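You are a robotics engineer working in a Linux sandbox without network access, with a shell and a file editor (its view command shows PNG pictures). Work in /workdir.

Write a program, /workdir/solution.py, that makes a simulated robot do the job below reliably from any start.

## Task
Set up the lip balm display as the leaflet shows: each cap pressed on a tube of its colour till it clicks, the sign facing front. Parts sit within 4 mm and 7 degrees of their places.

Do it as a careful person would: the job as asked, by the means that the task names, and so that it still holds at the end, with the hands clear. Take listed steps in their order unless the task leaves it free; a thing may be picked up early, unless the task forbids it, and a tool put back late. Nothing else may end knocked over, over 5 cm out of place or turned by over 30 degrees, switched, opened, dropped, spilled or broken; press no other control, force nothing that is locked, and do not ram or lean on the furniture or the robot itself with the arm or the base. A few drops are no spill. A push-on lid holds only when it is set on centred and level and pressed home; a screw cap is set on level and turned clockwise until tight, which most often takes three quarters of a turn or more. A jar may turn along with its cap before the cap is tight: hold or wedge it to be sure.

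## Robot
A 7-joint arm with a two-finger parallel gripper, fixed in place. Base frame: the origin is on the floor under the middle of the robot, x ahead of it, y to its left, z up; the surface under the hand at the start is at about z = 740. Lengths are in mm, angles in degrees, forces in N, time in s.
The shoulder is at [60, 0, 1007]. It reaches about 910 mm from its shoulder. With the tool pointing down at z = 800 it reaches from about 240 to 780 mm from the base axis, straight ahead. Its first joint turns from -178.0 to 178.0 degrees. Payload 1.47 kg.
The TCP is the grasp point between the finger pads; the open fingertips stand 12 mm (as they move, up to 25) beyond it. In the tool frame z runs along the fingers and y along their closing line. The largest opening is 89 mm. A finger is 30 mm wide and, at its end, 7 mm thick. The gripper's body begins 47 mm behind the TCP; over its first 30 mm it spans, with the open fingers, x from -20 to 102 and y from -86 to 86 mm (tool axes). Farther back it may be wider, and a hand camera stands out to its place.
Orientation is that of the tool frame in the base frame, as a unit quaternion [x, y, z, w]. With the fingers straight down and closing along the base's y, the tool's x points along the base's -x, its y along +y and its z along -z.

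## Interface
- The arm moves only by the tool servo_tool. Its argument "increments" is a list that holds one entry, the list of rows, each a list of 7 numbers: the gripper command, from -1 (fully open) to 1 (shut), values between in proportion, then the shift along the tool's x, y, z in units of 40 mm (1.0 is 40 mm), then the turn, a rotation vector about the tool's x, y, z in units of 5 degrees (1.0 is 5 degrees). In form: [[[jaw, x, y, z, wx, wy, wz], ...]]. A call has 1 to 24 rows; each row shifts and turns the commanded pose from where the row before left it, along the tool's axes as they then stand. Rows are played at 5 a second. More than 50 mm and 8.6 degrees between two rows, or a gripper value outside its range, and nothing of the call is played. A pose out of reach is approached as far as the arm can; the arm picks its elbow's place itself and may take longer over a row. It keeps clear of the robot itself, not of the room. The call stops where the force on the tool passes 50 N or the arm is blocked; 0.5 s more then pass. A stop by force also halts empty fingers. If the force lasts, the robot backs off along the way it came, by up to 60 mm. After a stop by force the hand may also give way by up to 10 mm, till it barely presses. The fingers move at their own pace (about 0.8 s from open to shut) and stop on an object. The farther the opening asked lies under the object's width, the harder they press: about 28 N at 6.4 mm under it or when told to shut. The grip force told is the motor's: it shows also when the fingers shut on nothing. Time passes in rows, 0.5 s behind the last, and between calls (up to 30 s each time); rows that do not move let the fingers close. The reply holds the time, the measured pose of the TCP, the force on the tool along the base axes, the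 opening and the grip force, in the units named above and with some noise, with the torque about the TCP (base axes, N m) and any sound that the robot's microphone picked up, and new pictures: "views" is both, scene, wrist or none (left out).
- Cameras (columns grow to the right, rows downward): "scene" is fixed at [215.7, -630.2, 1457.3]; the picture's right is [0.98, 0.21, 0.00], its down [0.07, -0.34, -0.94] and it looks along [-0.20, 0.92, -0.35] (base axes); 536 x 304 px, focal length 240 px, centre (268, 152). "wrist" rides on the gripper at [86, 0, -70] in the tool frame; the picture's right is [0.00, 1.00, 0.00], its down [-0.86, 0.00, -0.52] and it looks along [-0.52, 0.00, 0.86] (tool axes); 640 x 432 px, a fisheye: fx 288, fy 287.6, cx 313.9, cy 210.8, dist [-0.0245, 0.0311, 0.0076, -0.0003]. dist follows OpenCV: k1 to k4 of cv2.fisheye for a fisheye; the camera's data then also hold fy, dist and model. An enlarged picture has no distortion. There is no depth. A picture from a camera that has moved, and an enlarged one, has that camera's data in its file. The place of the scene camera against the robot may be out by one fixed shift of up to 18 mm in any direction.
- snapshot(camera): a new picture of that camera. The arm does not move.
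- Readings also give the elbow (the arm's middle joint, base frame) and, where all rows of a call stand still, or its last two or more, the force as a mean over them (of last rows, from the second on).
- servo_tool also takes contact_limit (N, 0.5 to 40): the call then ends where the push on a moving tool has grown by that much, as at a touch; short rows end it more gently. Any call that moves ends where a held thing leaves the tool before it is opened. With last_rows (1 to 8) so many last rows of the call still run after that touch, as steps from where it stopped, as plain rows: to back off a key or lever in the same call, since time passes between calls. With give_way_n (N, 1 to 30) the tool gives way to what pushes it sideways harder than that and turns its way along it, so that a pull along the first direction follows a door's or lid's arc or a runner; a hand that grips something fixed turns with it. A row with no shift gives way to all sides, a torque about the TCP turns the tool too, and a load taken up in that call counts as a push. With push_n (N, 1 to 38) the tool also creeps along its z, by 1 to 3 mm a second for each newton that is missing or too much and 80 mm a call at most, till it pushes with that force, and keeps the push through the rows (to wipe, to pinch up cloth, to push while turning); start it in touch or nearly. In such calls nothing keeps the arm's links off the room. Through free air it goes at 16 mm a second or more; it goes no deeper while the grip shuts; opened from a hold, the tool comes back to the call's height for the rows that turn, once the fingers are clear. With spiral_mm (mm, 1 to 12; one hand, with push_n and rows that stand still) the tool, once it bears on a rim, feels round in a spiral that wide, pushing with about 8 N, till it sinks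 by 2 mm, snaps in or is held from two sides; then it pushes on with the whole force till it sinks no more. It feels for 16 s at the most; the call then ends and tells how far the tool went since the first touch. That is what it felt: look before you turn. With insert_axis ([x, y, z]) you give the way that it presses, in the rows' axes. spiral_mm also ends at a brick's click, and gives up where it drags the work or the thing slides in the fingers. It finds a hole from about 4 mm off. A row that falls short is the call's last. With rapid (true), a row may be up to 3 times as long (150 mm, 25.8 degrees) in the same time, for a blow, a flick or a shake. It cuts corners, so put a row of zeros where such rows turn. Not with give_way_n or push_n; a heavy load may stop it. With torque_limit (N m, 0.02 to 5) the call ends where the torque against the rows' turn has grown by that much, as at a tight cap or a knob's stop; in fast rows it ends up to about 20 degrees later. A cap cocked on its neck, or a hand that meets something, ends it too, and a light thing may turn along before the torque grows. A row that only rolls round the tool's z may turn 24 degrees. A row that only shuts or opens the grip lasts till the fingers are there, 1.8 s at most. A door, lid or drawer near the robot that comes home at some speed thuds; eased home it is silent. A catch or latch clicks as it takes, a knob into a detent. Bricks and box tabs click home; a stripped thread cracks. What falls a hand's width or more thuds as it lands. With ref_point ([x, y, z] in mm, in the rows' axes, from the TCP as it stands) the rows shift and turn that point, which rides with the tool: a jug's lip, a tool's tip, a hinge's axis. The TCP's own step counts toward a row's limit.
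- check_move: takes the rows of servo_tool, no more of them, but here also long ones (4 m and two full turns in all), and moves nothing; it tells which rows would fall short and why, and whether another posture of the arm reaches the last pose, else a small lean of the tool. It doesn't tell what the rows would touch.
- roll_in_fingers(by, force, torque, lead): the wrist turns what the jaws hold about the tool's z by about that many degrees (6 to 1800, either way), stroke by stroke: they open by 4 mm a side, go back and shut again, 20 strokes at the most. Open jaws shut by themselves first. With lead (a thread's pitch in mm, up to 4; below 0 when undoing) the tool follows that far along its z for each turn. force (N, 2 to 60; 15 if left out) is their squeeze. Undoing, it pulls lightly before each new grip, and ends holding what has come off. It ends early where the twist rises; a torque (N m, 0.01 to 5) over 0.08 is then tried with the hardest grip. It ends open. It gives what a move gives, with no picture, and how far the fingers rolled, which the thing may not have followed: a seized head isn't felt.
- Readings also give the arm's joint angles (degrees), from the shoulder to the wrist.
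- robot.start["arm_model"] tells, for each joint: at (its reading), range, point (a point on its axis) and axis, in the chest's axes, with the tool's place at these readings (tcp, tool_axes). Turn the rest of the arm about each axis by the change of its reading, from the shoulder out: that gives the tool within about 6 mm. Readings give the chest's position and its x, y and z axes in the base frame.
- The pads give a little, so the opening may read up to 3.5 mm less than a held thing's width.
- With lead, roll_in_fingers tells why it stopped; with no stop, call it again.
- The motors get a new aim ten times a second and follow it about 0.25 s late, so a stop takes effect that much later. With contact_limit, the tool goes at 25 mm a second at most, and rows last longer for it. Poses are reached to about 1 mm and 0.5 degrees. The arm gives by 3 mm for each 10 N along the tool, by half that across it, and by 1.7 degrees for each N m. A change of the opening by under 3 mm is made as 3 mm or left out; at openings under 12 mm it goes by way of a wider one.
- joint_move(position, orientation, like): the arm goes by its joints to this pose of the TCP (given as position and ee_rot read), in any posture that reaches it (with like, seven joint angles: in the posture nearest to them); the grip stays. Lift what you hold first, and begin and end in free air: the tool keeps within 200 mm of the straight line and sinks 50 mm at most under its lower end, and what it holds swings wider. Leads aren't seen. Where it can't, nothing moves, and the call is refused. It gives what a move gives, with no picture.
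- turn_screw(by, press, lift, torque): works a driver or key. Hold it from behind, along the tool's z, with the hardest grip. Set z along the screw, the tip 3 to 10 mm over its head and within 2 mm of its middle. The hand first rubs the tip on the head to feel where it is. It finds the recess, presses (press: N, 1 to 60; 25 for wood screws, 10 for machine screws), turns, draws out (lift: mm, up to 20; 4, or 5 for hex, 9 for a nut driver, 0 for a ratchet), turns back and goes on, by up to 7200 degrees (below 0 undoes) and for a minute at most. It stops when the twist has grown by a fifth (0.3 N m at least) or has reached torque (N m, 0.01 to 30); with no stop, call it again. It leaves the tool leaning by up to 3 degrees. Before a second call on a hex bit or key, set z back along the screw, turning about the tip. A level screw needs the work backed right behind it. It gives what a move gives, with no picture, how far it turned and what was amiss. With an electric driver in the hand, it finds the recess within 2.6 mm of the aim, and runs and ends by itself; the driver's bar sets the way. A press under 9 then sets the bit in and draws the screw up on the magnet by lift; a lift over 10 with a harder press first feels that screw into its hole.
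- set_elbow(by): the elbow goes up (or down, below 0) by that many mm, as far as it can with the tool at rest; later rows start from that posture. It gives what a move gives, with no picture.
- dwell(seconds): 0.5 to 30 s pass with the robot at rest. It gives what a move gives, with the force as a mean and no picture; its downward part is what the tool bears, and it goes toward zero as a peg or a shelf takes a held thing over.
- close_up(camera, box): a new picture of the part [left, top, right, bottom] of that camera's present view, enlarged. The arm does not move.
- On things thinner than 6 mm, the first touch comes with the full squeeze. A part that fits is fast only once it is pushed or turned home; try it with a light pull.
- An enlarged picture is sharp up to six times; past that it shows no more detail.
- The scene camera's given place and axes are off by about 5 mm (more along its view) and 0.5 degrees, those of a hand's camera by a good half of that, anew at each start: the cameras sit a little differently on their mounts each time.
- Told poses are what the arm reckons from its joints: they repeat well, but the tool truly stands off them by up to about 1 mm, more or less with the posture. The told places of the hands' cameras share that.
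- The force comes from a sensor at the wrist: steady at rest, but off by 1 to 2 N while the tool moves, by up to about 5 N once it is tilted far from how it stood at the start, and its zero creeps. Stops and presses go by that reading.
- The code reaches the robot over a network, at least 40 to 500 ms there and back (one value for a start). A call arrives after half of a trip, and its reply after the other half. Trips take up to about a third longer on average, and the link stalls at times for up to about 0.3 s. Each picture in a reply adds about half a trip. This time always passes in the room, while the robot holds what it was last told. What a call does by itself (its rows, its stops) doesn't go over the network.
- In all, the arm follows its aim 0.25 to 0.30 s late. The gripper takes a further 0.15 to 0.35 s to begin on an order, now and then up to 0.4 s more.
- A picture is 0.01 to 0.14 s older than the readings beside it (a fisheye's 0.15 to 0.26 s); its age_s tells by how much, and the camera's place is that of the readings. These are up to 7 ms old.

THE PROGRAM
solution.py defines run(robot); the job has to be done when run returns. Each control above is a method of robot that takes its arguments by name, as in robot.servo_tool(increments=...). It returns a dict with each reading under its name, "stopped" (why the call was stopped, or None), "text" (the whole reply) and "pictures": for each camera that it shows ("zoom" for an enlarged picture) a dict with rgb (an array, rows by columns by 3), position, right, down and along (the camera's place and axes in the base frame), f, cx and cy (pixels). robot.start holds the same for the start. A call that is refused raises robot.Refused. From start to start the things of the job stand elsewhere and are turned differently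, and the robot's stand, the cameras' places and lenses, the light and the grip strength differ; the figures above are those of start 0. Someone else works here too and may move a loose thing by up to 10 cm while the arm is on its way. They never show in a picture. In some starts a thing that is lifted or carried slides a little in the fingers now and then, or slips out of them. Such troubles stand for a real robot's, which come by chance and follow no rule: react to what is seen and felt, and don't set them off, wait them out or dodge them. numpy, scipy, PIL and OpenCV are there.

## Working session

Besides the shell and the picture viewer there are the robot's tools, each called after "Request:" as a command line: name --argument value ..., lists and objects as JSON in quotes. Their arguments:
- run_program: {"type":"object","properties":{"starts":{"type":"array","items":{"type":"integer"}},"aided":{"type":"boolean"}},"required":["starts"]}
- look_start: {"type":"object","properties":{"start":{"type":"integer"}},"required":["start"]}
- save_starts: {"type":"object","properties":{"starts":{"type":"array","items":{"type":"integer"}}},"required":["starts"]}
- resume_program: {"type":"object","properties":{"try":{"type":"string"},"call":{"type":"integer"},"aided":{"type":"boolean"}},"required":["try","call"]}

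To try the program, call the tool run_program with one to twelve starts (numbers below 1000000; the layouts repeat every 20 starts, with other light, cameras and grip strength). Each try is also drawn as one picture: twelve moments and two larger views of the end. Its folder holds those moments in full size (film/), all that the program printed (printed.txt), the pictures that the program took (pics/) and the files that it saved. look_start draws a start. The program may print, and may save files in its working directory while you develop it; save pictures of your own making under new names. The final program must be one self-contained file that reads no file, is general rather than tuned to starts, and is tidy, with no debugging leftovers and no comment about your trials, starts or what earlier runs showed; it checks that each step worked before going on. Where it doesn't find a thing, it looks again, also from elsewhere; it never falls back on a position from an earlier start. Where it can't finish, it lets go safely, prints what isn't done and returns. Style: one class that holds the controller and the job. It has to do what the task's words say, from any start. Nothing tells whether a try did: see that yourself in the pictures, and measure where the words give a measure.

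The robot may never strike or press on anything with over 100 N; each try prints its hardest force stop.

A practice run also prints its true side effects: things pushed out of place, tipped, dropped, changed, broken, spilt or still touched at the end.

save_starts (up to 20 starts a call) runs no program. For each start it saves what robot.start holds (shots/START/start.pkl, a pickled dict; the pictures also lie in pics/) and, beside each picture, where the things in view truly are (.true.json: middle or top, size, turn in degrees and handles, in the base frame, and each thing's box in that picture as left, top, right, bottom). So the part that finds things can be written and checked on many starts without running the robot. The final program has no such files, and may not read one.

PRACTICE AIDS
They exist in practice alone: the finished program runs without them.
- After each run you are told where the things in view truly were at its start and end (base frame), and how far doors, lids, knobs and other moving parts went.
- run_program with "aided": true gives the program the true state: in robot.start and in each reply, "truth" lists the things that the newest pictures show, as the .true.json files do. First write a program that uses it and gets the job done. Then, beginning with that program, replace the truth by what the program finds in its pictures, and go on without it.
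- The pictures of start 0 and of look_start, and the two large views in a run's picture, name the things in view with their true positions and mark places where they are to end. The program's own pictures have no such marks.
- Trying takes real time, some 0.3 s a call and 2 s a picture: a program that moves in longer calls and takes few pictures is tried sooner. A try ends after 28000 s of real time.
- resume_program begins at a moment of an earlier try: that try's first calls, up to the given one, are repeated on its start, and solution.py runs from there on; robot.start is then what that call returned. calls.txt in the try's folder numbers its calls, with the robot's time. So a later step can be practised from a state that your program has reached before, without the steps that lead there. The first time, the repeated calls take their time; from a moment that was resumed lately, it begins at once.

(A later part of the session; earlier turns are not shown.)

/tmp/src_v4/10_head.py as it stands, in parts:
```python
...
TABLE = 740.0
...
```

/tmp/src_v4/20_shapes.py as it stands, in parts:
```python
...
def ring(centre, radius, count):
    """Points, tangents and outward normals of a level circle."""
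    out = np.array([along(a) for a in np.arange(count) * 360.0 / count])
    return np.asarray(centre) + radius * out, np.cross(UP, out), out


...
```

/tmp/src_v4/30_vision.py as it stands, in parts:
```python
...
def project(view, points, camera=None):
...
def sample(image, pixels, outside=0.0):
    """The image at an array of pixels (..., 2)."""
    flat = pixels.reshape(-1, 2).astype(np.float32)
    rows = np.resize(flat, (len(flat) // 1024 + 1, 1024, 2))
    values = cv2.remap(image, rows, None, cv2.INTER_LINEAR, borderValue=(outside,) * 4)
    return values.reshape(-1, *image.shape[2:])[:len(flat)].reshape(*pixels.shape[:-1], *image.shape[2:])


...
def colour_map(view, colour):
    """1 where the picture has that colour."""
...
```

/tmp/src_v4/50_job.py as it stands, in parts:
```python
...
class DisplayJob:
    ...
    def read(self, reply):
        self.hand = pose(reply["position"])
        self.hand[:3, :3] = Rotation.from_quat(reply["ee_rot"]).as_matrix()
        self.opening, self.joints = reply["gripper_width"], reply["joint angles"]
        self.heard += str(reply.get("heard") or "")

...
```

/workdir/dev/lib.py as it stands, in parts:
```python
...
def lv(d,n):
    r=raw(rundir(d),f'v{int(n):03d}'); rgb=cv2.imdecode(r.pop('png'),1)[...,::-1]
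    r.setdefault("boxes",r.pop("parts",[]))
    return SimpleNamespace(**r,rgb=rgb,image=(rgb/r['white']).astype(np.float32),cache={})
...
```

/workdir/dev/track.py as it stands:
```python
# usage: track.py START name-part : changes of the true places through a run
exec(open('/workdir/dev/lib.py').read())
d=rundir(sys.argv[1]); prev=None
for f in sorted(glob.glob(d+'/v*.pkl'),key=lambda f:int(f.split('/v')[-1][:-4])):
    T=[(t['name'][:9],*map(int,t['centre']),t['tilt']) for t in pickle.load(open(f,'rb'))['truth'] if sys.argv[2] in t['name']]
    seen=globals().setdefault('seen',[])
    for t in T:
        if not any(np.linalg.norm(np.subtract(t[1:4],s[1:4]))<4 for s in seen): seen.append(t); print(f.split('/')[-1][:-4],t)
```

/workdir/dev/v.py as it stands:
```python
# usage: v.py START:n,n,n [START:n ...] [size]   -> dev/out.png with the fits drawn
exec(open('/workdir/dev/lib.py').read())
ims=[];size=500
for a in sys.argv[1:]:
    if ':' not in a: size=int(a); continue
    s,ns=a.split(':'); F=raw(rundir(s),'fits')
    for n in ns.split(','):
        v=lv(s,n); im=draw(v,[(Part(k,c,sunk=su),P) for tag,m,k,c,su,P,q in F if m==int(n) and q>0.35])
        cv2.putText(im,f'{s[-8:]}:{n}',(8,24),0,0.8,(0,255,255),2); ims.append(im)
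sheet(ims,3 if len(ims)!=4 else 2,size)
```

View /workdir/dev/out.png

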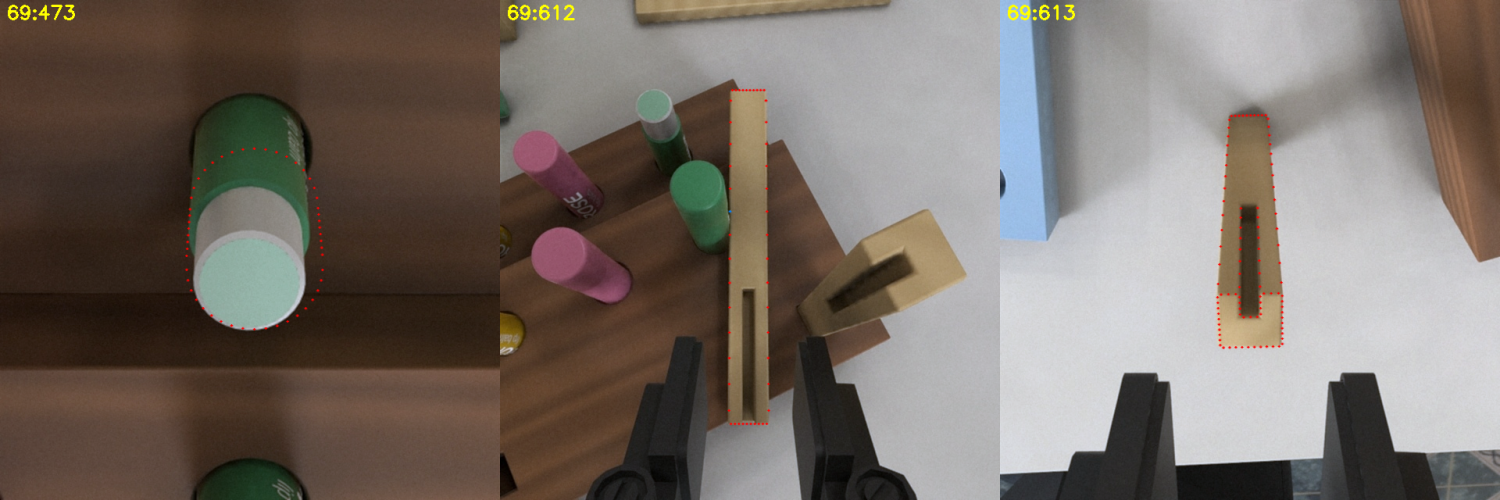

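```bash
cd /workdir && for s in 70 72 74; do echo "== $s"; grep -B7 "  !! the .* is not where it was" runs/034_start$s/log.txt | grep -v "!!\|^--\|q 0.00" | sed 's/  */ /g' | cut -c1-150 | tail -14; done
```

```text
== 70
[2136.8] > stand_up tube call 1112
[2136.8] > free_spots call 1112
[2150.3] > pick tube call 1116
[2150.3] grip [355. 372. 783.] roll -47 pitch 0*0 open 25.0 cost 1 strain 1.4
[2156.3] loc v567 tube rose [364.5 373. 747.7] yaw -84.6 lean 90.0 q 0.49 err [ 3.9 -9.1 -23.3] tilt 24 yaw -61.0
[2156.3] loc v567 tube rose [364.8 372.1 748. ] yaw -93.2 lean 34.1 q 0.57 err [0.1 3.6 2.9] tilt 24 yaw -61.0
[2156.3] loc v567 tube rose [357.1 367.3 744.1] yaw -67.8 lean 30.1 q 0.33 err [-3.2 0.9 0.1] tilt 24 yaw -61.0
[2254.8] > stand_up tube call 1167
[2254.8] > free_spots call 1167
[2267.9] > pick tube call 1171
[2267.9] grip [354. 372. 783.] roll -48 pitch 0*0 open 25.0 cost 1 strain 1.4
[2274.0] loc v605 tube rose [364.2 374.3 747.7] yaw -84.9 lean 90.0 q 0.40 err [ 4. -7.9 -23.3] tilt 24 yaw -61.0
[2274.0] loc v605 tube rose [364.6 372.4 748.2] yaw -97.9 lean 34.5 q 0.56 err [0. 3.7 2.9] tilt 24 yaw -61.0
[2274.0] loc v605 tube rose [357. 369. 743.7] yaw -79.3 lean 31.1 q 0.24 
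== 72
[2447.8] loc v814 tube rose [568.7 121.7 792.3] yaw -130.2 lean 139.5 q 0.59 err [ 135.7 -144.9 -34.5] tilt 0 yaw -132.0
[2447.8] > pick tube call 1278
[2457.5] loc v815 tube mint [303.8 463.9 745. ] yaw 0.6 lean 0.0 q 0.65 err [-0.2 0.9 0.3] tilt 0 yaw -116.0
[2457.5] loc v815 tube mint [309.5 462.7 760. ] yaw -0.2 lean 0.0 q 0.59 err [ 5.5 -0.3 15.2] tilt 0 yaw -116.0
[2457.5] loc v815 tube mint [304.6 463.3 745. ] yaw -0.1 lean 2.1 q 0.89 err [-0.5 0.6 0.2] tilt 0 yaw -116.0
[2645.5] loc v889 tube rose [543.5 181. 755.7] yaw 131.8 lean 90.0 q 0.30 err [ 119.3 -125.3 -47.4] tilt 0 yaw -132.0
[2645.5] loc v889 tube rose [568.6 121.1 792.4] yaw -121.0 lean 139.5 q 0.61 err [ 135.5 -145.5 -34.4] tilt 0 yaw -132.0
[2645.5] > pick tube call 1370
[2655.4] loc v890 tube mint [303.7 464.1 745. ] yaw 1.3 lean 0.0 q 0.66 err [-0.3 1.1 0.3] tilt 0 yaw -116.0
[2655.4] loc v890 tube mint [309.5 461.6 760. ] yaw -1.1 lean 0.0 q 0.57 err [ 5.5 -1.4 15.2] tilt 0 yaw -116.0
[2655.4] loc v890 tube mint [304.5 463.3 745. ] yaw -0.5 lean 2.1 q 0.88 err [-0.6 0.6 0.2] tilt 0 yaw -116.0
[2786.4] loc v945 tube mint [309.2 462.7 760. ] yaw -2.5 lean 0.0 q 0.61 err [ 5.2 -0.3 15.2] tilt 0 yaw -116.0
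[2786.4] loc v945 tube mint [305. 463.6 745. ] yaw 0.3 lean 2.6 q 0.86 err [-0.4 0.9 0.2] tilt 0 yaw -116.0
[2786.4] > unwind call 1444
== 74
[4391.7] grip none
[4391.7] grip [743. 173. 785.] roll -53 pitch 0*0 open 25.0 cost 1 strain 9.5
[4635.1] > free_spots call 1787
[4656.0] > pick tube call 1791
[4656.0] grip none
[4656.0] grip [709. 191. 781.] roll -18 pitch 0*0 open 70.50000885659782 cost 4.0 strain 9.5
[4938.3] > free_spots call 1900
[4961.1] > pick tube call 1904
[4961.1] grip none
[4961.1] grip none
[5180.7] > free_spots call 2017
[5201.8] > pick tube call 2021
[5201.8] grip none
[5201.8] grip none
```

```bash
cd /workdir && grep -n -B12 "^.\{8\}     !! the .* is not where it was" runs/034_start72/log.txt | grep -v "^--" | sed 's/  */ /g' | cut -c1-150 | tail -10; grep -B12 "      !! the .* is not where it was" runs/034_start74/log.txt | sed 's/  */ /g' | cut -c1-150 | tail -13;  python dev/v.py 70:567,605 72:815 72:890 69:293 400
```

```text
5686-[2777.2] > pick tube call 1442
5687-[2786.4] loc v945 tube mint [302.6 464.1 745. ] yaw -0.2 lean 0.0 q 0.93 err [-1.4 1.1 0.3] tilt 0 yaw -116.0
5688-[2786.4] loc v945 tube mint [ 0. 0. 740.] yaw 0.0 lean 0.0 q 0.00 
5689-[2786.4] loc v945 tube mint [309.2 462.7 760. ] yaw -2.5 lean 0.0 q 0.61 err [ 5.2 -0.3 15.2] tilt 0 yaw -116.0
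5690-[2786.4] loc v945 tube mint [305. 463.6 745. ] yaw 0.3 lean 2.6 q 0.86 err [-0.4 0.9 0.2] tilt 0 yaw -116.0
5691-[2786.4] > unwind call 1444
5692-[2797.4] loc v946 tube mint [ 0. 0. 745.] yaw 0.3 lean 0.0 q 0.00 
5693-[2797.4] loc v946 tube mint [ 0. 0. 760.] yaw 0.3 lean 0.0 q 0.00 
5694-[2797.4] loc v946 tube mint [ 0. 0. 745.] yaw 0.3 lean 9.0 q 0.00 
5695:[2797.4] !! the tube is not where it was
[5180.7] loc v1457 cap rose [457.8 309.5 778. ] yaw -4.9 lean 90.0 q 0.86 err [ 5.7 44.8 -51.9] tilt 0 yaw -163.0
[5180.7] loc v1457 cap rose [455.5 285. 800. ] yaw -5.0 lean 90.0 q 1.00 err [ 3.5 20.2 -29.9] tilt 0 yaw -163.0
[5180.7] loc v1457 cap honey [407. 305.4 778. ] yaw 2.2 lean 90.0 q 0.79 err [ -0. 43.7 -51.9] tilt 0 yaw 162.0
[5180.7] loc v1457 cap honey [407.7 282.6 800. ] yaw 2.8 lean 90.0 q 1.00 err [ 0.7 21. -29.9] tilt 0 yaw 162.0
[5180.7] > stand_up tube call 2017
[5180.7] > free_spots call 2017
[5201.8] > pick tube call 2021
[5201.8] grip none
[5201.8] grip none
[5206.5] loc v1464 tube mint [ 2.1 31.2 747.6] yaw -93.9 lean 90.0 q 0.00 
[5206.5] loc v1464 tube mint [ 2.1 31.2 765.6] yaw -93.9 lean 90.0 q 0.00 
[5206.5] loc v1464 tube mint [ 1.4 20.9 791.6] yaw 86.1 lean 138.0 q 0.00 
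[5206.5] !! the tube is not where it was
```

View /workdir/dev/out.png

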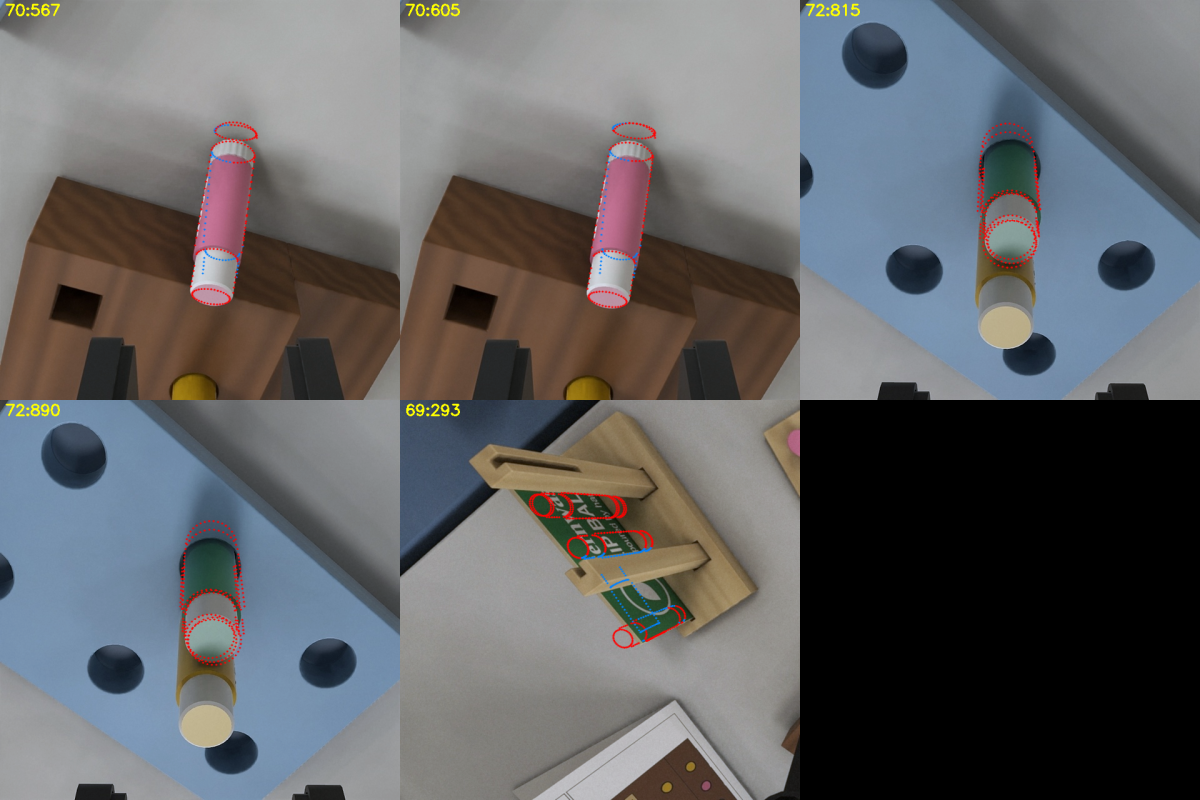

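```bash
cd /workdir && cat dev/ng.py; python dev/ng.py 71; cp dev/out.png /tmp/a.png; python dev/ng.py 73; python -c "
import cv2,numpy as np
a,b=cv2.imread('/tmp/a.png'),cv2.imread('dev/out.png'); cv2.imwrite('dev/out.png',np.hstack([cv2.resize(i,(500,500)) for i in (a,b)]))"
```

```text
exec(open('/workdir/dev/lib.py').read())
p,parts,boxes=raw(rundir(sys.argv[1]),'nogrip'); part=SimpleNamespace(**p); print(part.kind,desc(part.pose))
for b in boxes:
    d=distance(middle_of(part),b)
    if d<70: print(round(d,1),b[1],b[2],desc(b[0]))
res=[]
for g in grips(part):
    pts=apply(g.hand,hand_points(g.opening)); 
    pen=[(distance(pts,b)<1).sum() for b in boxes]
    res.append((sum(pen),strain(g.hand,boxes,g.opening),wrist_roll(g.hand),180-lean_of(g.hand),g.cost,[(i,n) for i,n in enumerate(pen) if n]))
for r in sorted(res,key=lambda r:r[:2])[:6]: print(r)
im=np.full((700,700,3),255,np.uint8); c=middle_of(part)
def px(P): return np.round(np.c_[350-(P[:,1]-c[1])*2.5,350-(P[:,0]-c[0])*2.5]).astype(np.int32)
for i,b in enumerate(boxes+[box_of(part)]):
    P=corners_of(b); cv2.polylines(im,[cv2.convexHull(px(P))],True,(0,0,255) if i==len(boxes) else (0,0,0)); cv2.putText(im,f'{i}:{P[:,2].max()-740:.0f}',tuple(px(P).mean(0).astype(int).tolist()),0,0.45,(200,0,0))
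cv2.imwrite('dev/out.png',im)
tube [409.8  -91.86 740.  ] yaw -12.48 lean 0.00
8.2 [-88. -70.   0.] [88. 70. 30.] [ 483.21 -172.34  740.  ] yaw 104.23 lean 0.00
8.1 [-88. -23.   0.] [88. 70. 52.] [ 483.21 -172.34  740.  ] yaw 104.23 lean 0.00
56.4 [-70.5 -43.5   0. ] [70.5 43.5 20. ] [366.42   4.1  740.  ] yaw 3.97 lean 0.00
60.3 [-7.65 -7.65  0.  ] [ 7.65  7.65 62.5 ] [ 470.4  -129.17  772.  ] yaw 104.23 lean 0.00
(np.int64(11), inf, np.float64(-121.15305204089361), np.float64(0.0006029485859926353), np.float64(4.938271604938272), [(1, np.int64(11))])
(np.int64(11), inf, np.float64(-121.60267063540779), np.float64(12.000593514837675), np.float64(4.938271604938272), [(1, np.int64(11))])
(np.int64(11), inf, np.float64(58.84694795910636), np.float64(0.0006029485859926353), np.float64(4.938271604938272), [(1, np.int64(11))])
(np.int64(13), inf, np.float64(-122.0756580109663), np.float64(24.000593514595465), np.float64(4.938271604938272), [(1, np.int64(13))])
(np.int64(13), inf, np.float64(-136.36309042645823), np.float64(0.0006029485859926353), np.float64(4.938271604938272), [(1, np.int64(13))])
(np.int64(13), inf, np.float64(-136.7266146138674), np.float64(12.000545795485067), np.float64(4.938271604938272), [(1, np.int64(13))])
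tube [513.62 -11.16 747.65] yaw -179.94 lean 90.00
12.6 [-88. -70.   0.] [88. 70. 30.] [490.69 -98.04 740.  ] yaw 166.74 lean 0.00
59.6 [-88. -23.   0.] [88. 70. 52.] [490.69 -98.04 740.  ] yaw 166.74 lean 0.00
50.9 [-70.5 -43.5   0. ] [70.5 43.5 20. ] [527.1  107.97 740.  ] yaw 23.85 lean 0.00
36.1 [-7.65 -7.65  0.  ] [ 7.65  7.65 62.5 ] [501.09 -53.95 750.  ] yaw 166.74 lean 0.00
(np.int64(12), inf, np.float64(-89.93789376088229), np.float64(1.2074182791366184e-06), np.float64(10.5), [(0, np.int64(12))])
(np.int64(14), inf, np.float64(-89.93789376088229), np.float64(1.2074182791366184e-06), np.float64(4.0), [(0, np.int64(14))])
(np.int64(18), inf, np.float64(-90.3448575672009), np.float64(1.2074182791366184e-06), np.float64(10.0), [(0, np.int64(18))])
(np.int64(21), inf, np.float64(-90.3448575672009), np.float64(1.2074182791366184e-06), np.float64(3.5), [(0, np.int64(21))])
(np.int64(30), inf, np.float64(90.06210623911772), np.float64(0.0), np.float64(10.5), [(0, np.int64(12)), (11, np.int64(2)), (12, np.int64(4)), (13, np.int64(6)), (14, np.int64(1)), (15, np.int64(2)), (16, np.int64(3))])
(np.int64(36), inf, np.float64(-91.56537611668601), np.float64(1.2074182791366184e-06), np.float64(8.5), [(0, np.int64(36))])
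```

View /workdir/dev/out.png

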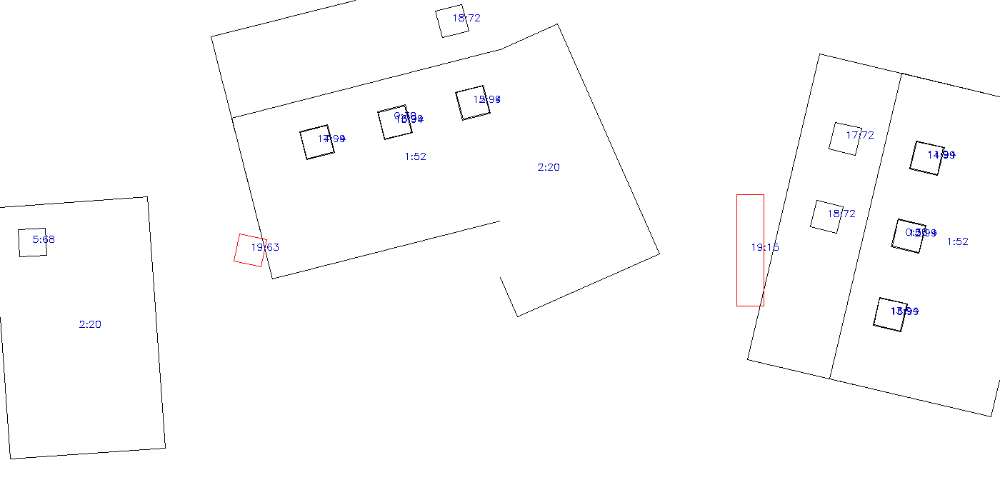

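```bash
cd /workdir && grep -h "DROPPED\|thud\|set_down" runs/034_start74/log.txt | sed 's/  */ /g' | cut -c1-140 | head -20; python dev/track.py 74 "lip" | tail -n +7; python dev/track.py 74 "cap" | tail -n +7;  echo; grep -h "DROPPED\|thud" runs/034_start72/log.txt | sed 's/  */ /g' | cut -c1-140; python dev/v.py 74:1,10 72:10 450
```

```text
[ 101.1] call 59 {} p [346.8, 284.7, 861.0] F [0.1, 0.3, 0.2] w 40.0 q7 -27.9 | | thud
[ 101.1] DROPPED tube [346.8 284.9 801.1] yaw -30.5 lean 0.1
[ 410.8] DROPPED tube [360. 294.4 804.4] yaw -25.2 lean 0.2
[ 704.2] set_down 35 strain 0.3 [319.7 131.9 747.6] yaw 102.8 lean 90.0 roll -68 pitch 0*-1
[ 755.9] set_down 82 strain 2.3 [387.8 12.4 740. ] yaw 122.2 lean 0.0 roll 57 pitch 42*-1
[ 777.1] call 310 {} p [399.8, -6.4, 853.2] F [-0.3, 1.0, 0.5] w 25.2 q7 44.3 | | thud
[1168.3] DROPPED tube [361.8 296.3 803.6] yaw -30.1 lean 0.2
[1564.5] DROPPED cap [505.9 239.8 846.7] yaw 15.1 lean 0.3
[2003.7] DROPPED cap [493.1 147. 799.9] yaw -0.3 lean 0.5
[2384.6] set_down 45 strain 0.3 [398.5 425.2 748. ] yaw -59.5 lean 90.0 roll -71 pitch 0*1
[2460.6] set_down 45 strain 0.3 [311.1 171.3 748. ] yaw -77.3 lean 90.0 roll -67 pitch 0*-1
[2528.7] set_down 88 strain 0.6 [390.5 12.6 742.2] yaw -177.8 lean 16.0 roll 0 pitch 12*-1
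[2554.1] call 906 {} p [402.3, 12.4, 803.6] F [0.9, 0.0, -0.8] w 25.6 q7 -0.7 | | thud, thud
[2845.2] call 1035 {} p [423.2, 252.6, 880.7] F [0.9, 0.3, -1.4] w 39.6 q7 19.8 | | thud, thud, thud
[2845.2] DROPPED cap [422.9 252.4 850.4] yaw 16.1 lean 0.3
[2847.1] call 1036 {} p [423.4, 252.3, 880.8] F [0.9, 0.4, -1.4] w 24.4 q7 19.7 | | thud, thud
v033 ('mint lip ', 493, 148, 8, 90)
v108 ('mint lip ', 508, 267, 843, 1)
v109 ('mint lip ', 506, 265, 803, 0)
v112 ('rose lip ', 311, 281, 748, 90)
v191 ('rose lip ', 313, 162, 748, 90)
v195 ('rose lip ', 243, -127, 8, 90)
v288 ('rose lip ', 462, 265, 844, 0)
v289 ('rose lip ', 461, 264, 803, 0)
v292 ('honey lip', 306, 328, 791, 0)
v377 ('honey lip', 417, 264, 843, 0)
v378 ('honey lip', 416, 263, 803, 0)
v580 ('rose lip ', 224, -114, 8, 90)
v064 ('cap board', 535, 40, 746, 0)
v381 ('balm cap', 502, 180, 749, 0)
v473 ('balm cap', 507, 269, 863, 2)
v474 ('balm cap', 506, 265, 831, 0)
v477 ('balm cap', 488, 111, 748, 90)
v568 ('balm cap', 402, 415, 748, 90)
v574 ('balm cap', 313, 162, 748, 90)
v580 ('balm cap', 523, -703, 8, 90)
v657 ('balm cap', 463, 265, 864, 0)
v658 ('balm cap', 461, 264, 831, 0)
v661 ('balm cap', -303, -407, 8, 90)
v768 ('balm cap', 416, 263, 863, 0)
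v769 ('balm cap', 416, 262, 831, 0)

[ 73.7] DROPPED tube [444.1 283.7 811.8] yaw -83.6 lean 0.3
[ 167.7] DROPPED tube [287.3 412. 783.2] yaw -11.1 lean 0.1
[ 321.9] call 153 {} p [159.4, 319.2, 798.1] F [-1.3, -0.2, -0.3] w 24.7 q7 4.5 | | thud, thud
[ 515.2] DROPPED tube [308. 412.9 812.1] yaw -39.8 lean 0.3
[ 968.7] DROPPED cap [454.8 224.8 819. ] yaw 5.0 lean 0.2
[1150.8] call 560 {} p [143.7, 307.5, 765.1] F [1.4, -0.7, 0.9] w 25.2 q7 171.9 | | thud, thud
[1401.6] DROPPED cap [400.3 278.5 854.4] yaw 6.4 lean 0.2
[1626.0] DROPPED cap [386.3 234.1 841. ] yaw 3.8 lean 0.3
[2962.0] DROPPED tube [439.6 330.6 789.6] yaw 111.3 lean 0.3
```

View /workdir/dev/out.png

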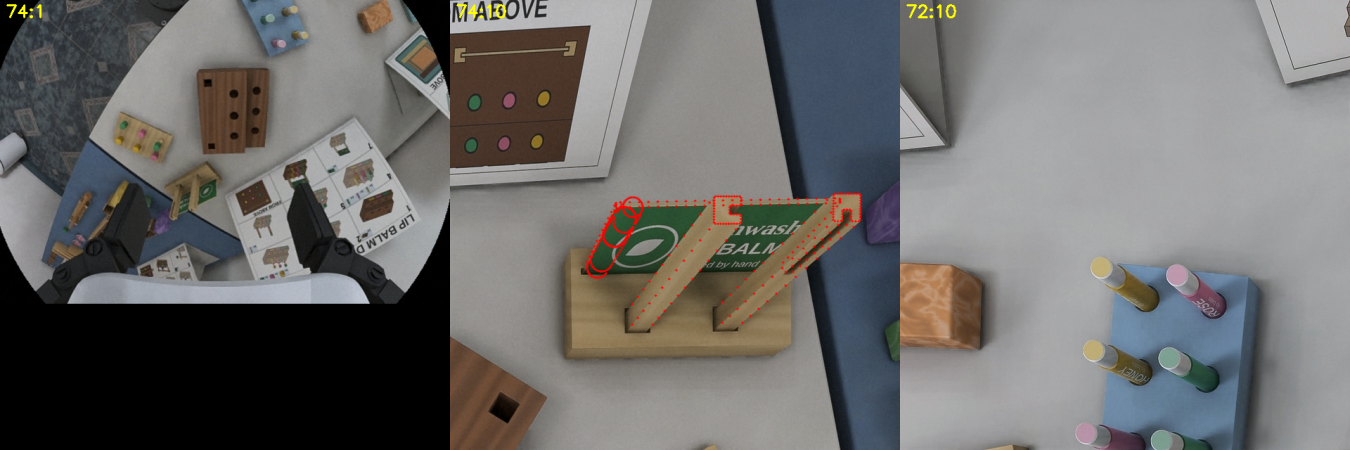

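```bash
cd /workdir && grep -h "set_down" runs/034_start72/log.txt | sed 's/  */ /g' | cut -c1-100; grep -A12 "^. 755.9.*set_down" runs/034_start74/log.txt | sed 's/  */ /g' | cut -c1-140 | grep call; cat > /tmp/t.py <<'E'
exec(open('/workdir/dev/lib.py').read())
ims=[]
for s,n,spots in ((74,189,[(388,12),(311,171)]),(74,190,[(388,12),(311,171)]),(72,110,[(159,319),(143,307)])):
    for k in range(n,n+400):
        v=lv(s,k)
        if v.fisheye is not None: break
    im=v.rgb[...,::-1].copy(); m=colour_map(v,'table')>0; im2=im.copy(); im2[~m]=(0,0,120)
    for p in spots:
        for r in (3,40):
            for a in project(v,ring((*p,TABLE),r,24)[0]): cv2.circle(im,tuple(a.astype(int)),1,(0,0,255),-1)
        val=v.cache['hsv'][2]; print(s,k,p,np.percentile(sample(val,project(v,ring((*p,TABLE),30,24)[0])),[5,50,95]).round(2))
    ims.append(np.vstack([im,im2]))
cv2.imwrite('dev/out.png',cv2.resize(np.hstack(ims),None,fx=.75,fy=.75,interpolation=cv2.INTER_AREA))
E
python /tmp/t.py
```

```text
[ 303.5] set_down 90 strain 2.5 [159.7 295.5 740. ] yaw -88.6 lean 0.0 roll -19 pitch 50*-1
[1129.8] set_down 101 strain 3.4 [151.3 308.9 752.7] yaw 102.2 lean 106.0 roll 63 pitch 64*1
[2976.7] set_down 61 strain 0.0 [220. 280.5 740. ] yaw 60.3 lean 0.0 roll 15 pitch 0*-1
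[ 768.2] call 306 {'contact_limit': 5.0} p [400.3, -6.5, 818.0] F [-0.3, 0.9, 0.5] w 15.1 q7 44.7 | | 
[ 769.9] call 307 {'contact_limit': 5.0} p [400.2, -6.6, 797.7] F [-0.4, 1.1, 0.5] w 15.1 q7 45.3 | | 
[ 772.5] call 308 {'contact_limit': 3} p [400.2, -6.4, 792.4] F [-0.4, 1.0, 1.0] w 15.1 q7 45.5 | row 8: touch | 
[ 772.5] > release call 308
[ 777.1] call 310 {} p [399.8, -6.4, 853.2] F [-0.3, 1.0, 0.5] w 25.2 q7 44.3 | | thud
[ 777.1] > pick tube call 310
[ 779.1] > unwind call 311
[ 786.2] > get_clear call 315
74 191 (388, 12) [0.07 0.22 0.43]
74 191 (311, 171) [0.84 1.01 1.06]
74 191 (388, 12) [0.07 0.22 0.43]
74 191 (311, 171) [0.84 1.01 1.06]
72 116 (159, 319) [0.53 0.96 1.13]
72 116 (143, 307) [0.45 0.57 1.15]
```

View /workdir/dev/out.png

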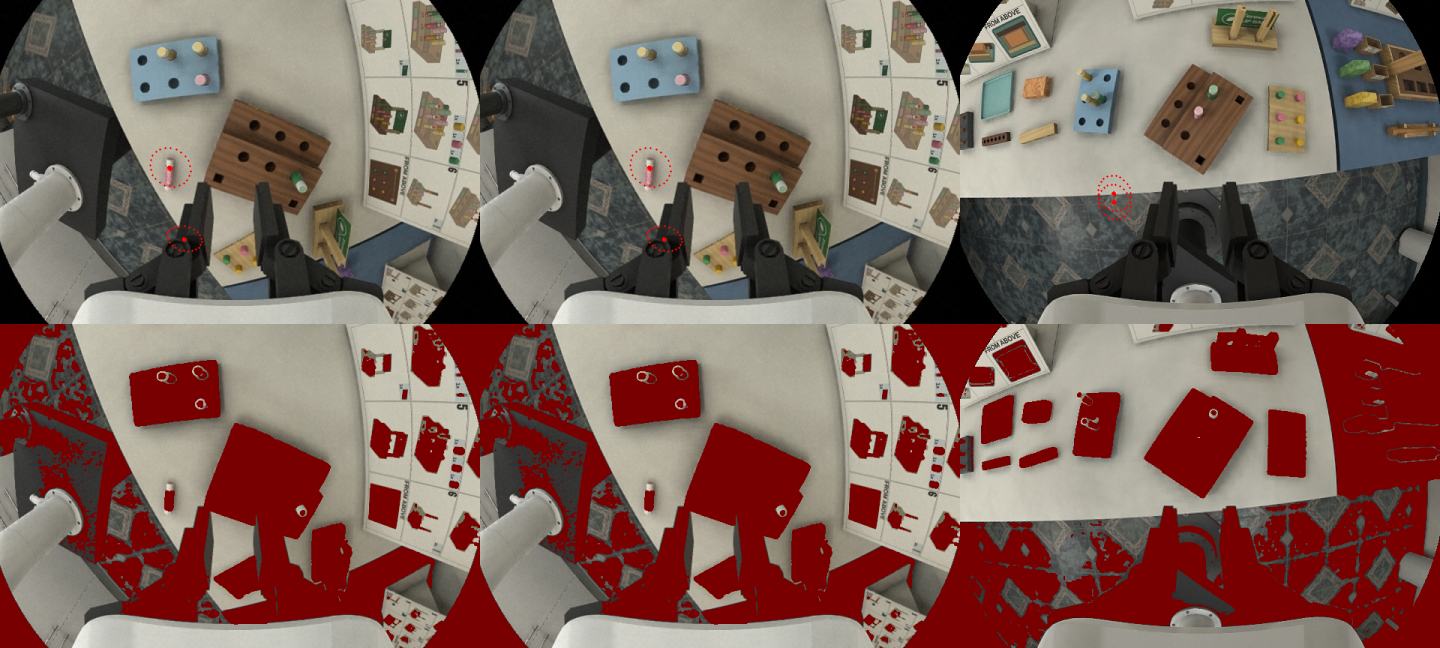

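```bash
cd /workdir && wc -l src/* && cat src/10_head.py src/20_shapes.py
```

```text
  140 src/10_head.py
  199 src/20_shapes.py
  262 src/30_vision.py
  155 src/40_plan.py
  757 src/50_job.py
 1513 total
"""Sets up the lip balm display in the order of its leaflet.

Parts are found by fitting their outlines to close-ups of the wrist camera, whose mount is first
calibrated on the stand. Each part is measured again in the fingers, in the same picture as the
place that it goes to, and is then set in by touch.

Poses are 4 x 4 matrices, lengths mm, angles degrees. A part's frame lies in the middle of its foot
with z along its height. Stand and sign face their -y; a post's slot opens to its +x.
"""
from functools import lru_cache
from types import SimpleNamespace

import cv2
import numpy as np
from scipy.optimize import least_squares
from scipy.spatial.transform import Rotation

# The kit
TABLE = 740.0
COLUMNS = {"mint": -45.0, "rose": 0.0, "honey": 45.0}   # the stand's x, as the leaflet shows
ROWS = {"back": (1.8, 52.0), "front": (-45.3, 30.0)}    # the stand's y, and the step's height
STEP_Y = -23.0
TUBE_HOLE, TUBE_DEPTH = 8.7, 20.0
POST_X, POST_Y, POST_HOLE, POST_DEPTH = 68.1, 49.9, 7.35, 30.0
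SHOULDER_OF_TUBE = 49.0
SLOT_DEPTH = 47.0
SIZE = {"stand": (176.0, 140.0, 52.0), "tube": (15.3, 15.3, 62.5), "cap": (16.1, 16.1, 18.0),
        "post": (14.0, 14.0, 125.0), "sign": (132.0, 3.0, 70.0),
        "block": (144.0, 90.0, 20.0), "board": (144.0, 90.0, 8.0), "rack": (150.0, 68.0, 18.0)}
HOLDERS = {"tube": "block", "cap": "board", "post": "rack", "sign": "rack"}
HOLDER_COLOURS = {"block": "blue", "board": "wood", "rack": "wood"}
RESTS = {"tube": ("blue", 5, 16), "cap": ("wood", 8, 0),   # in its holder: (its colour, foot's height, hidden)
         "post": ("wood", 4, 16), "sign": ("wood", 6, 13)}
GROUNDS = [("table", 0, 0), ("wood", 8, 0), ("blue", 20, 0), ("wood", 18, 0), ("brown", 30, 0), ("brown", 52, 0)]
SINKS = {"tube": TUBE_DEPTH, "cap": SIZE["tube"][2] - SHOULDER_OF_TUBE, "post": POST_DEPTH, "sign": SLOT_DEPTH}
PATCHES = {"tube": (None, 5, 45, 24), "cap": (None, 5, 45, 24),   # (colour, least and most size, radius)
           "post": ("wood", 18, 150, 80), "sign": ("green", 22, 110, 60)}
SLOPES = (-48, -34, -17, 17, 34, 48)   # at which a fallen part is looked for, leaning on something
KIT_RADIUS = 500.0   # round the stand
TURNS = {"tube": 15, "cap": 15, "post": 90, "sign": 180}   # steps of yaw at which it can be gripped
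GRIPS = {"tube": (45, 15), "cap": (11, 19.5), "post": (108, 13), "sign": (59, 13)}   # (its z, the tool's z)
ASIDES = {"tube": (0, -8, 8), "cap": (0, -8, 8, -11, 11), "post": (0, -8, 8), "sign": (0, -20, 20)}   # of the fingers
RIGHTING_GRIPS = {   # of a lying part: (the hand's yaw from its z, the hand's pitch, its z at the fingertips)
    "tube": ((0, -25, 34), (0, -40, 34), (180, 62, 32), (180, 48, 34)), "cap": ((0, -10, 17.5), (180, 62, 1)),
    "post": ((0, -25, 95), (0, -40, 95), (180, 62, 90), (180, 45, 90), (180, 25, 95))}
WIDTHS = {"tube": 15.2, "cap": 17.1, "post": 14.1, "sign": 2.8}   # as the jaws read them

# The robot
SHOULDER = np.array([60.0, 0.0, 1007.0])
ARM_LENGTH, ARM_FOLDED = 642.0, 128.0   # shoulder to wrist
WRIST_BEHIND, WRIST_ASIDE = 246.8, 76.0   # from the TCP
UPPER_ARM, FOREARM, FOREARM_DROOP = 297.5, 351.0, 12.7
WRIST_ROLL = 140.0
PLAIN_JOINTS = (-18.0, 0.0, 114.0, 0.0, 84.0, 0.0)   # but for the first: elbow up, fingers down, camera outward
HIGH = 1090.0   # of the TCP, over the leaflet
FINGERTIP, FINGER_HALF = 25.0, 15.5   # beyond the TCP at small openings; half a finger's width
FULL_OPENING, OPEN = 89.0, 25.0
GIVE = 0.6   # mm per N, of arm and fingers
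STATIONS = ((0, 330, 30), (22, 300, 14), (-22, 330, 30), (-15, 300, 14), (20, 380, 40),   # of the hand, to look round:
            (50, 330, 28), (-50, 330, 28))                                                # (azimuth, radius, pitch)
ATTEMPTS = 8
UP = np.array([0.0, 0.0, 1.0])


# ---------------------------------------------------------------- poses

def wrap(angle):
    return (angle + 180.0) % 360.0 - 180.0


def heading(vector):
    return np.degrees(np.arctan2(vector[1], vector[0]))


def along(angle):
    return np.array([np.cos(np.radians(angle)), np.sin(np.radians(angle)), 0.0])


def unit(vector):
    return vector / np.maximum(np.linalg.norm(vector, axis=-1, keepdims=True), 1e-9)


def pose(shift=(0, 0, 0), turn=(0, 0, 0)):
    """A pose from a shift and a rotation vector."""
    matrix = np.eye(4)
    matrix[:3, :3] = Rotation.from_rotvec(np.radians(turn)).as_matrix()
    matrix[:3, 3] = shift
    return matrix


def upright(point, yaw=0.0):
    return pose(point, (0, 0, yaw))


def hand_pose(point, yaw, pitch=0.0):
    """Fingers down, the camera's side toward yaw; pitch raises that side."""
    return upright(point, yaw) @ pose(turn=(180, 0, 0)) @ pose(turn=(0, pitch, 0))


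def hand_yaw(hand):
    return heading(hand[:3, 1]) + 90.0


def inverse(matrix):
    return np.linalg.inv(matrix)


def apply(matrix, points):
    return np.asarray(points, float) @ matrix[:3, :3].T + matrix[:3, 3]


def shifted(matrix, shift):
    return pose(shift) @ matrix


def raised(matrix, height):
    return shifted(matrix, height * UP)


def turn_of(matrix):
    return np.degrees(Rotation.from_matrix(matrix[:3, :3]).as_rotvec())


def lean_of(matrix):
    return np.degrees(np.arccos(np.clip(matrix[2, 2], -1, 1)))


def gap(a, b):
    """The level distance between two poses."""
    return np.linalg.norm(a[:2, 3] - b[:2, 3])


def grid(*axes):
    return np.stack(np.meshgrid(*axes, indexing="ij"), -1).reshape(-1, len(axes))


def span(half, step):
    count = int(np.ceil(half / step))
    return np.arange(-count, count + 1) * step


# ---------------------------------------------------------------- shapes of the parts

def ring(centre, radius, count):
    """Points, tangents and outward normals of a level circle."""
    out = np.array([along(a) for a in np.arange(count) * 360.0 / count])
    return np.asarray(centre) + radius * out, np.cross(UP, out), out


def segment(a, b, count):
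    a, b = np.asarray(a, float), np.asarray(b, float)
    return a + np.outer((np.arange(count) + 0.5) / count, b - a), np.tile(unit(b - a), (count, 1))


def polyline(corners, spacing):
    return [segment(a, b, max(3, int(np.linalg.norm(np.subtract(a, b)) / spacing)))
            for a, b in zip(corners, corners[1:])]


def round_edges(rings, sides, eye):
    """Visible edges of a turned part; rings are (radius, z, faces), faces being 'side',
    'top' (all round, seen from above), 'foot' (from below) or 'far' (the half turned away)."""
    edges = []
    for radius, z, faces in rings:
        points, tangents, out = ring((0, 0, z), radius, 36)
        near = ((eye - points) * out).sum(1) > 0
        seen = (("side" in faces) & near | ("far" in faces and eye[2] > z) & ~near
                | ("top" in faces and eye[2] > z) | ("foot" in faces and eye[2] < z))
        edges.append((points[seen], tangents[seen]))
    distance = np.hypot(*eye[:2])
    for radius, low, high, count in sides:
        if distance > radius and distance > 0.1 * abs(eye[2]):
            for side in (-1, 1):
                foot = radius * along(heading(eye) + side * np.degrees(np.arccos(radius / distance)))
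                edges.append(segment(foot + low * UP, foot + high * UP, count))
    return edges


def box_edges(low, high, eye, counts):
    """Visible edges of a box, with counts points on those along x, y and z."""
    limits, edges = np.array([low, high], float), []
    for axis in range(3):
        others = [(axis + 1) % 3, (axis + 2) % 3]
        for sides in ((0, 0), (0, 1), (1, 0), (1, 1)):
            ends = limits.copy()
            ends[:, others] = limits[sides, others]
            if ((eye - ends[0])[others] * (2 * np.array(sides) - 1) > 0).any():
                edges.append(segment(ends[0], ends[1], counts[axis]))
    return edges


def stand_edges(eye):
    edges = [ring((x, y, z), TUBE_HOLE, 20)[:2] for x in COLUMNS.values() for y, z in ROWS.values()]
    (wide, deep, top), low = np.array(SIZE["stand"]) / (2, 2, 1), ROWS["front"][1]
    square = POST_HOLE * np.array([(-1, -1, 0), (1, -1, 0), (1, 1, 0), (-1, 1, 0), (-1, -1, 0)])
    for side in (-1, 1):
        edges += polyline(square + (side * POST_X, POST_Y, top), 2.4)
        if side * eye[0] < wide:
            edges += polyline([(side * wide, STEP_Y, top), (side * wide, deep, top)], 5)
            edges += polyline([(side * wide, -deep, low), (side * wide, -45, low)], 5)
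    if eye[1] < deep:
        edges += polyline([(-wide, deep, top), (wide, deep, top)], 5)
    if eye[1] > -deep:
        edges += polyline([(-wide, -deep, low), (wide, -deep, low)], 5)
    return edges


def post_edges(eye):
    half, top, lip, back = 6.82, SIZE["post"][2] - 0.2, 2.2, 1.0
    edges = [(points, tangents) for points, tangents in box_edges((-half, -half, 0), (half, half, top), eye, (10, 10, 14))
             if points[0, 2] < top or eye[2] <= top]
    if eye[2] > top:
        corners = [(back, lip), (half, lip), (half, half), (-half, half)]
        corners += [(x, -y) for x, y in corners[::-1]] + corners[:1]
        edges += polyline([(x, y, top) for x, y in corners], 1.3)
    if eye[0] > half:
        edges += [segment((half, y, top - SLOT_DEPTH), (half, y, top), 8) for y in (-lip, lip)]
    return edges


def outline(kind, eye):
    """Points and tangents of the edges that show from eye, all in the part's frame."""
    wide, deep, top = np.array(SIZE[kind]) / (2, 2, 1)
    if kind == "tube":
        edges = round_edges([(7.4, 0.3, "side foot"), (wide, 8.5, "side"), (6.75, SHOULDER_OF_TUBE, "side"),
                             (6.0, top, "top")], [(wide, 9, 47, 14), (6.75, 52, 61, 5)], eye)
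    elif kind == "cap":
        edges = round_edges([(wide, 0, "side foot"), (wide - 0.1, top - 0.7, "far" if eye[2] > top else "side")],
                            [(wide, 1, top - 2, 8)], eye)
    elif kind == "post":
        edges = post_edges(eye)
    elif kind == "sign":
        edges = box_edges((-wide, -deep, 0), (wide, deep, top), eye, (24, 5, 14) if abs(eye[1]) > 30 else (12, 14, 5))
    elif kind == "stand":
        edges = stand_edges(eye)
    else:
        edges = box_edges((-wide, -deep, 0), (wide, deep, top), eye, (16, 12, 2))
    return np.vstack([e[0] for e in edges]), np.vstack([e[1] for e in edges])


def skin(kind, colour, eye):
    """The colour of the part's faces that show from eye, and points on them, in its frame."""
    wide, deep, top = np.array(SIZE[kind]) / (2, 2, 1)
    if kind == "stand":
        columns = [-82, -58, -22, 22, 58, 82]
        return "brown", np.vstack([grid(columns, [-12, 25, 63], [top]), grid(columns, [-58], [ROWS["front"][1]])])
    if kind in HOLDERS.values():
        return colour, grid(np.linspace(8 - wide, wide - 8, 7), np.linspace(6 - deep, deep - 6, 3), [top])
    if kind == "sign" and abs(eye[1]) > 30:
        return "green" if eye[1] < 0 else "wood", grid(span(55, 22), [0], [20, 40, 62])
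    if kind == "sign":
        return "wood", grid(span(55, 11), [0], [top])
    flank = np.array([0.85 * wide * along(heading(eye) + a) for a in (-50, -15, 15, 50)])
    if kind == "post":
        return "wood", np.vstack([flank + z * UP for z in (30, 50, 70, 90, 110)])
    faces = [ring((0, 0, top), 0.55 * wide, 8)[0]] if eye[2] > top else []
    if np.hypot(*eye[:2]) > 0.35 * abs(eye[2] - top) or not faces:
        faces += [flank + z * UP for z in ((24, 34, 44) if kind == "tube" else (4, 9, 14))]
    return colour, np.vstack(faces)


def fingertip(opening):
    return FINGERTIP - 13.0 * (opening / FULL_OPENING) ** 3


def finger_boxes(opening):
    """The boxes (low, high) of the fingers and their links in the tool frame."""
    half, reach, boxes = opening / 2, fingertip(opening), []
    for x, inner, outer, near, far in ((15.5, 0.0, 7.5, -45, 0), (11, 7, 14, -50, -18), (18, 0, 28, -72, -40)):
        boxes += [((-x, half + inner, reach + near), (x, half + outer, reach + far)),
                  ((-x, -half - outer, reach + near), (x, -half - inner, reach + far))]
    return boxes + [((-40, -56, -150), (40, 56, -47))]


def box_of(part, place=None):
    """The part's box: (pose, low, high)."""
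    wide, deep, top = np.array(SIZE[part.kind]) / (2, 2, 1)
    return part.pose if place is None else place, np.array([-wide, -deep, 0]), np.array([wide, deep, top])


def corners_of(box):
    return apply(box[0], grid(*zip(box[1], box[2])))


def distance(points, box):
    local = apply(inverse(box[0]), points)
    return np.linalg.norm(local - np.clip(local, box[1], box[2]), axis=-1)


def behind(points, boxes, eye):
    """Which points the boxes hide from the eye."""
    blocked = np.zeros(len(points), bool)
    for place, low, high in boxes:
        start = apply(inverse(place), eye)
        rays = (apply(inverse(place), points) - start)[:, None]
        crossings = (np.array([low, high]) - start) / np.where(abs(rays) < 1e-9, 1e-9, rays)
        enters, leaves = crossings.min(1).max(1), crossings.max(1).min(1)
        blocked |= (enters < leaves) & (enters < 0.97) & (leaves > 0)
    return blocked


def levels_at(points, boxes):
    """How high over the table these upright boxes reach at the points, or right beside them."""
    flat = points * (1, 1, 0) + (TABLE + 1) * UP
    return np.max([(distance(flat, box) < 5) * box[2][2] for box in boxes], 0)


def middle_of(part, place=None):
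    return apply(part.pose if place is None else place, (0, 0, SIZE[part.kind][2] / 2))


def standing(part):
    return lean_of(part.pose) < 30


def lying(part):
    return 30 <= lean_of(part.pose) < 150


def laid(kind, slope=0.0):
    """From a level frame on the ground under a lying part's middle, x along the part, to the part's frame."""
    wide, _, top = SIZE[kind]
    height = (wide * np.cos(np.radians(slope)) + top * abs(np.sin(np.radians(slope)))) / 2
    return pose((0, 0, height), (0, 90 - slope, 0)) @ pose((0, 0, -top / 2))


def end_for_end(part):
    return part.pose @ pose((0, 0, SIZE[part.kind][2]), (180, 0, 0))


def axis_of(part, place=None):
    """Points along the part's axis, from its foot to its top."""
    return apply(part.pose if place is None else place, grid([0], [0], np.linspace(0, SIZE[part.kind][2], 12)))


def ground_under(part):
    """The point under the part's middle, at the level on which it rests."""
    sunk = SIZE[part.kind][0] / 2 * np.sin(np.radians(lean_of(part.pose))) * lying(part)
    return np.array([*middle_of(part)[:2], axis_of(part)[:, 2].min() - sunk])
```

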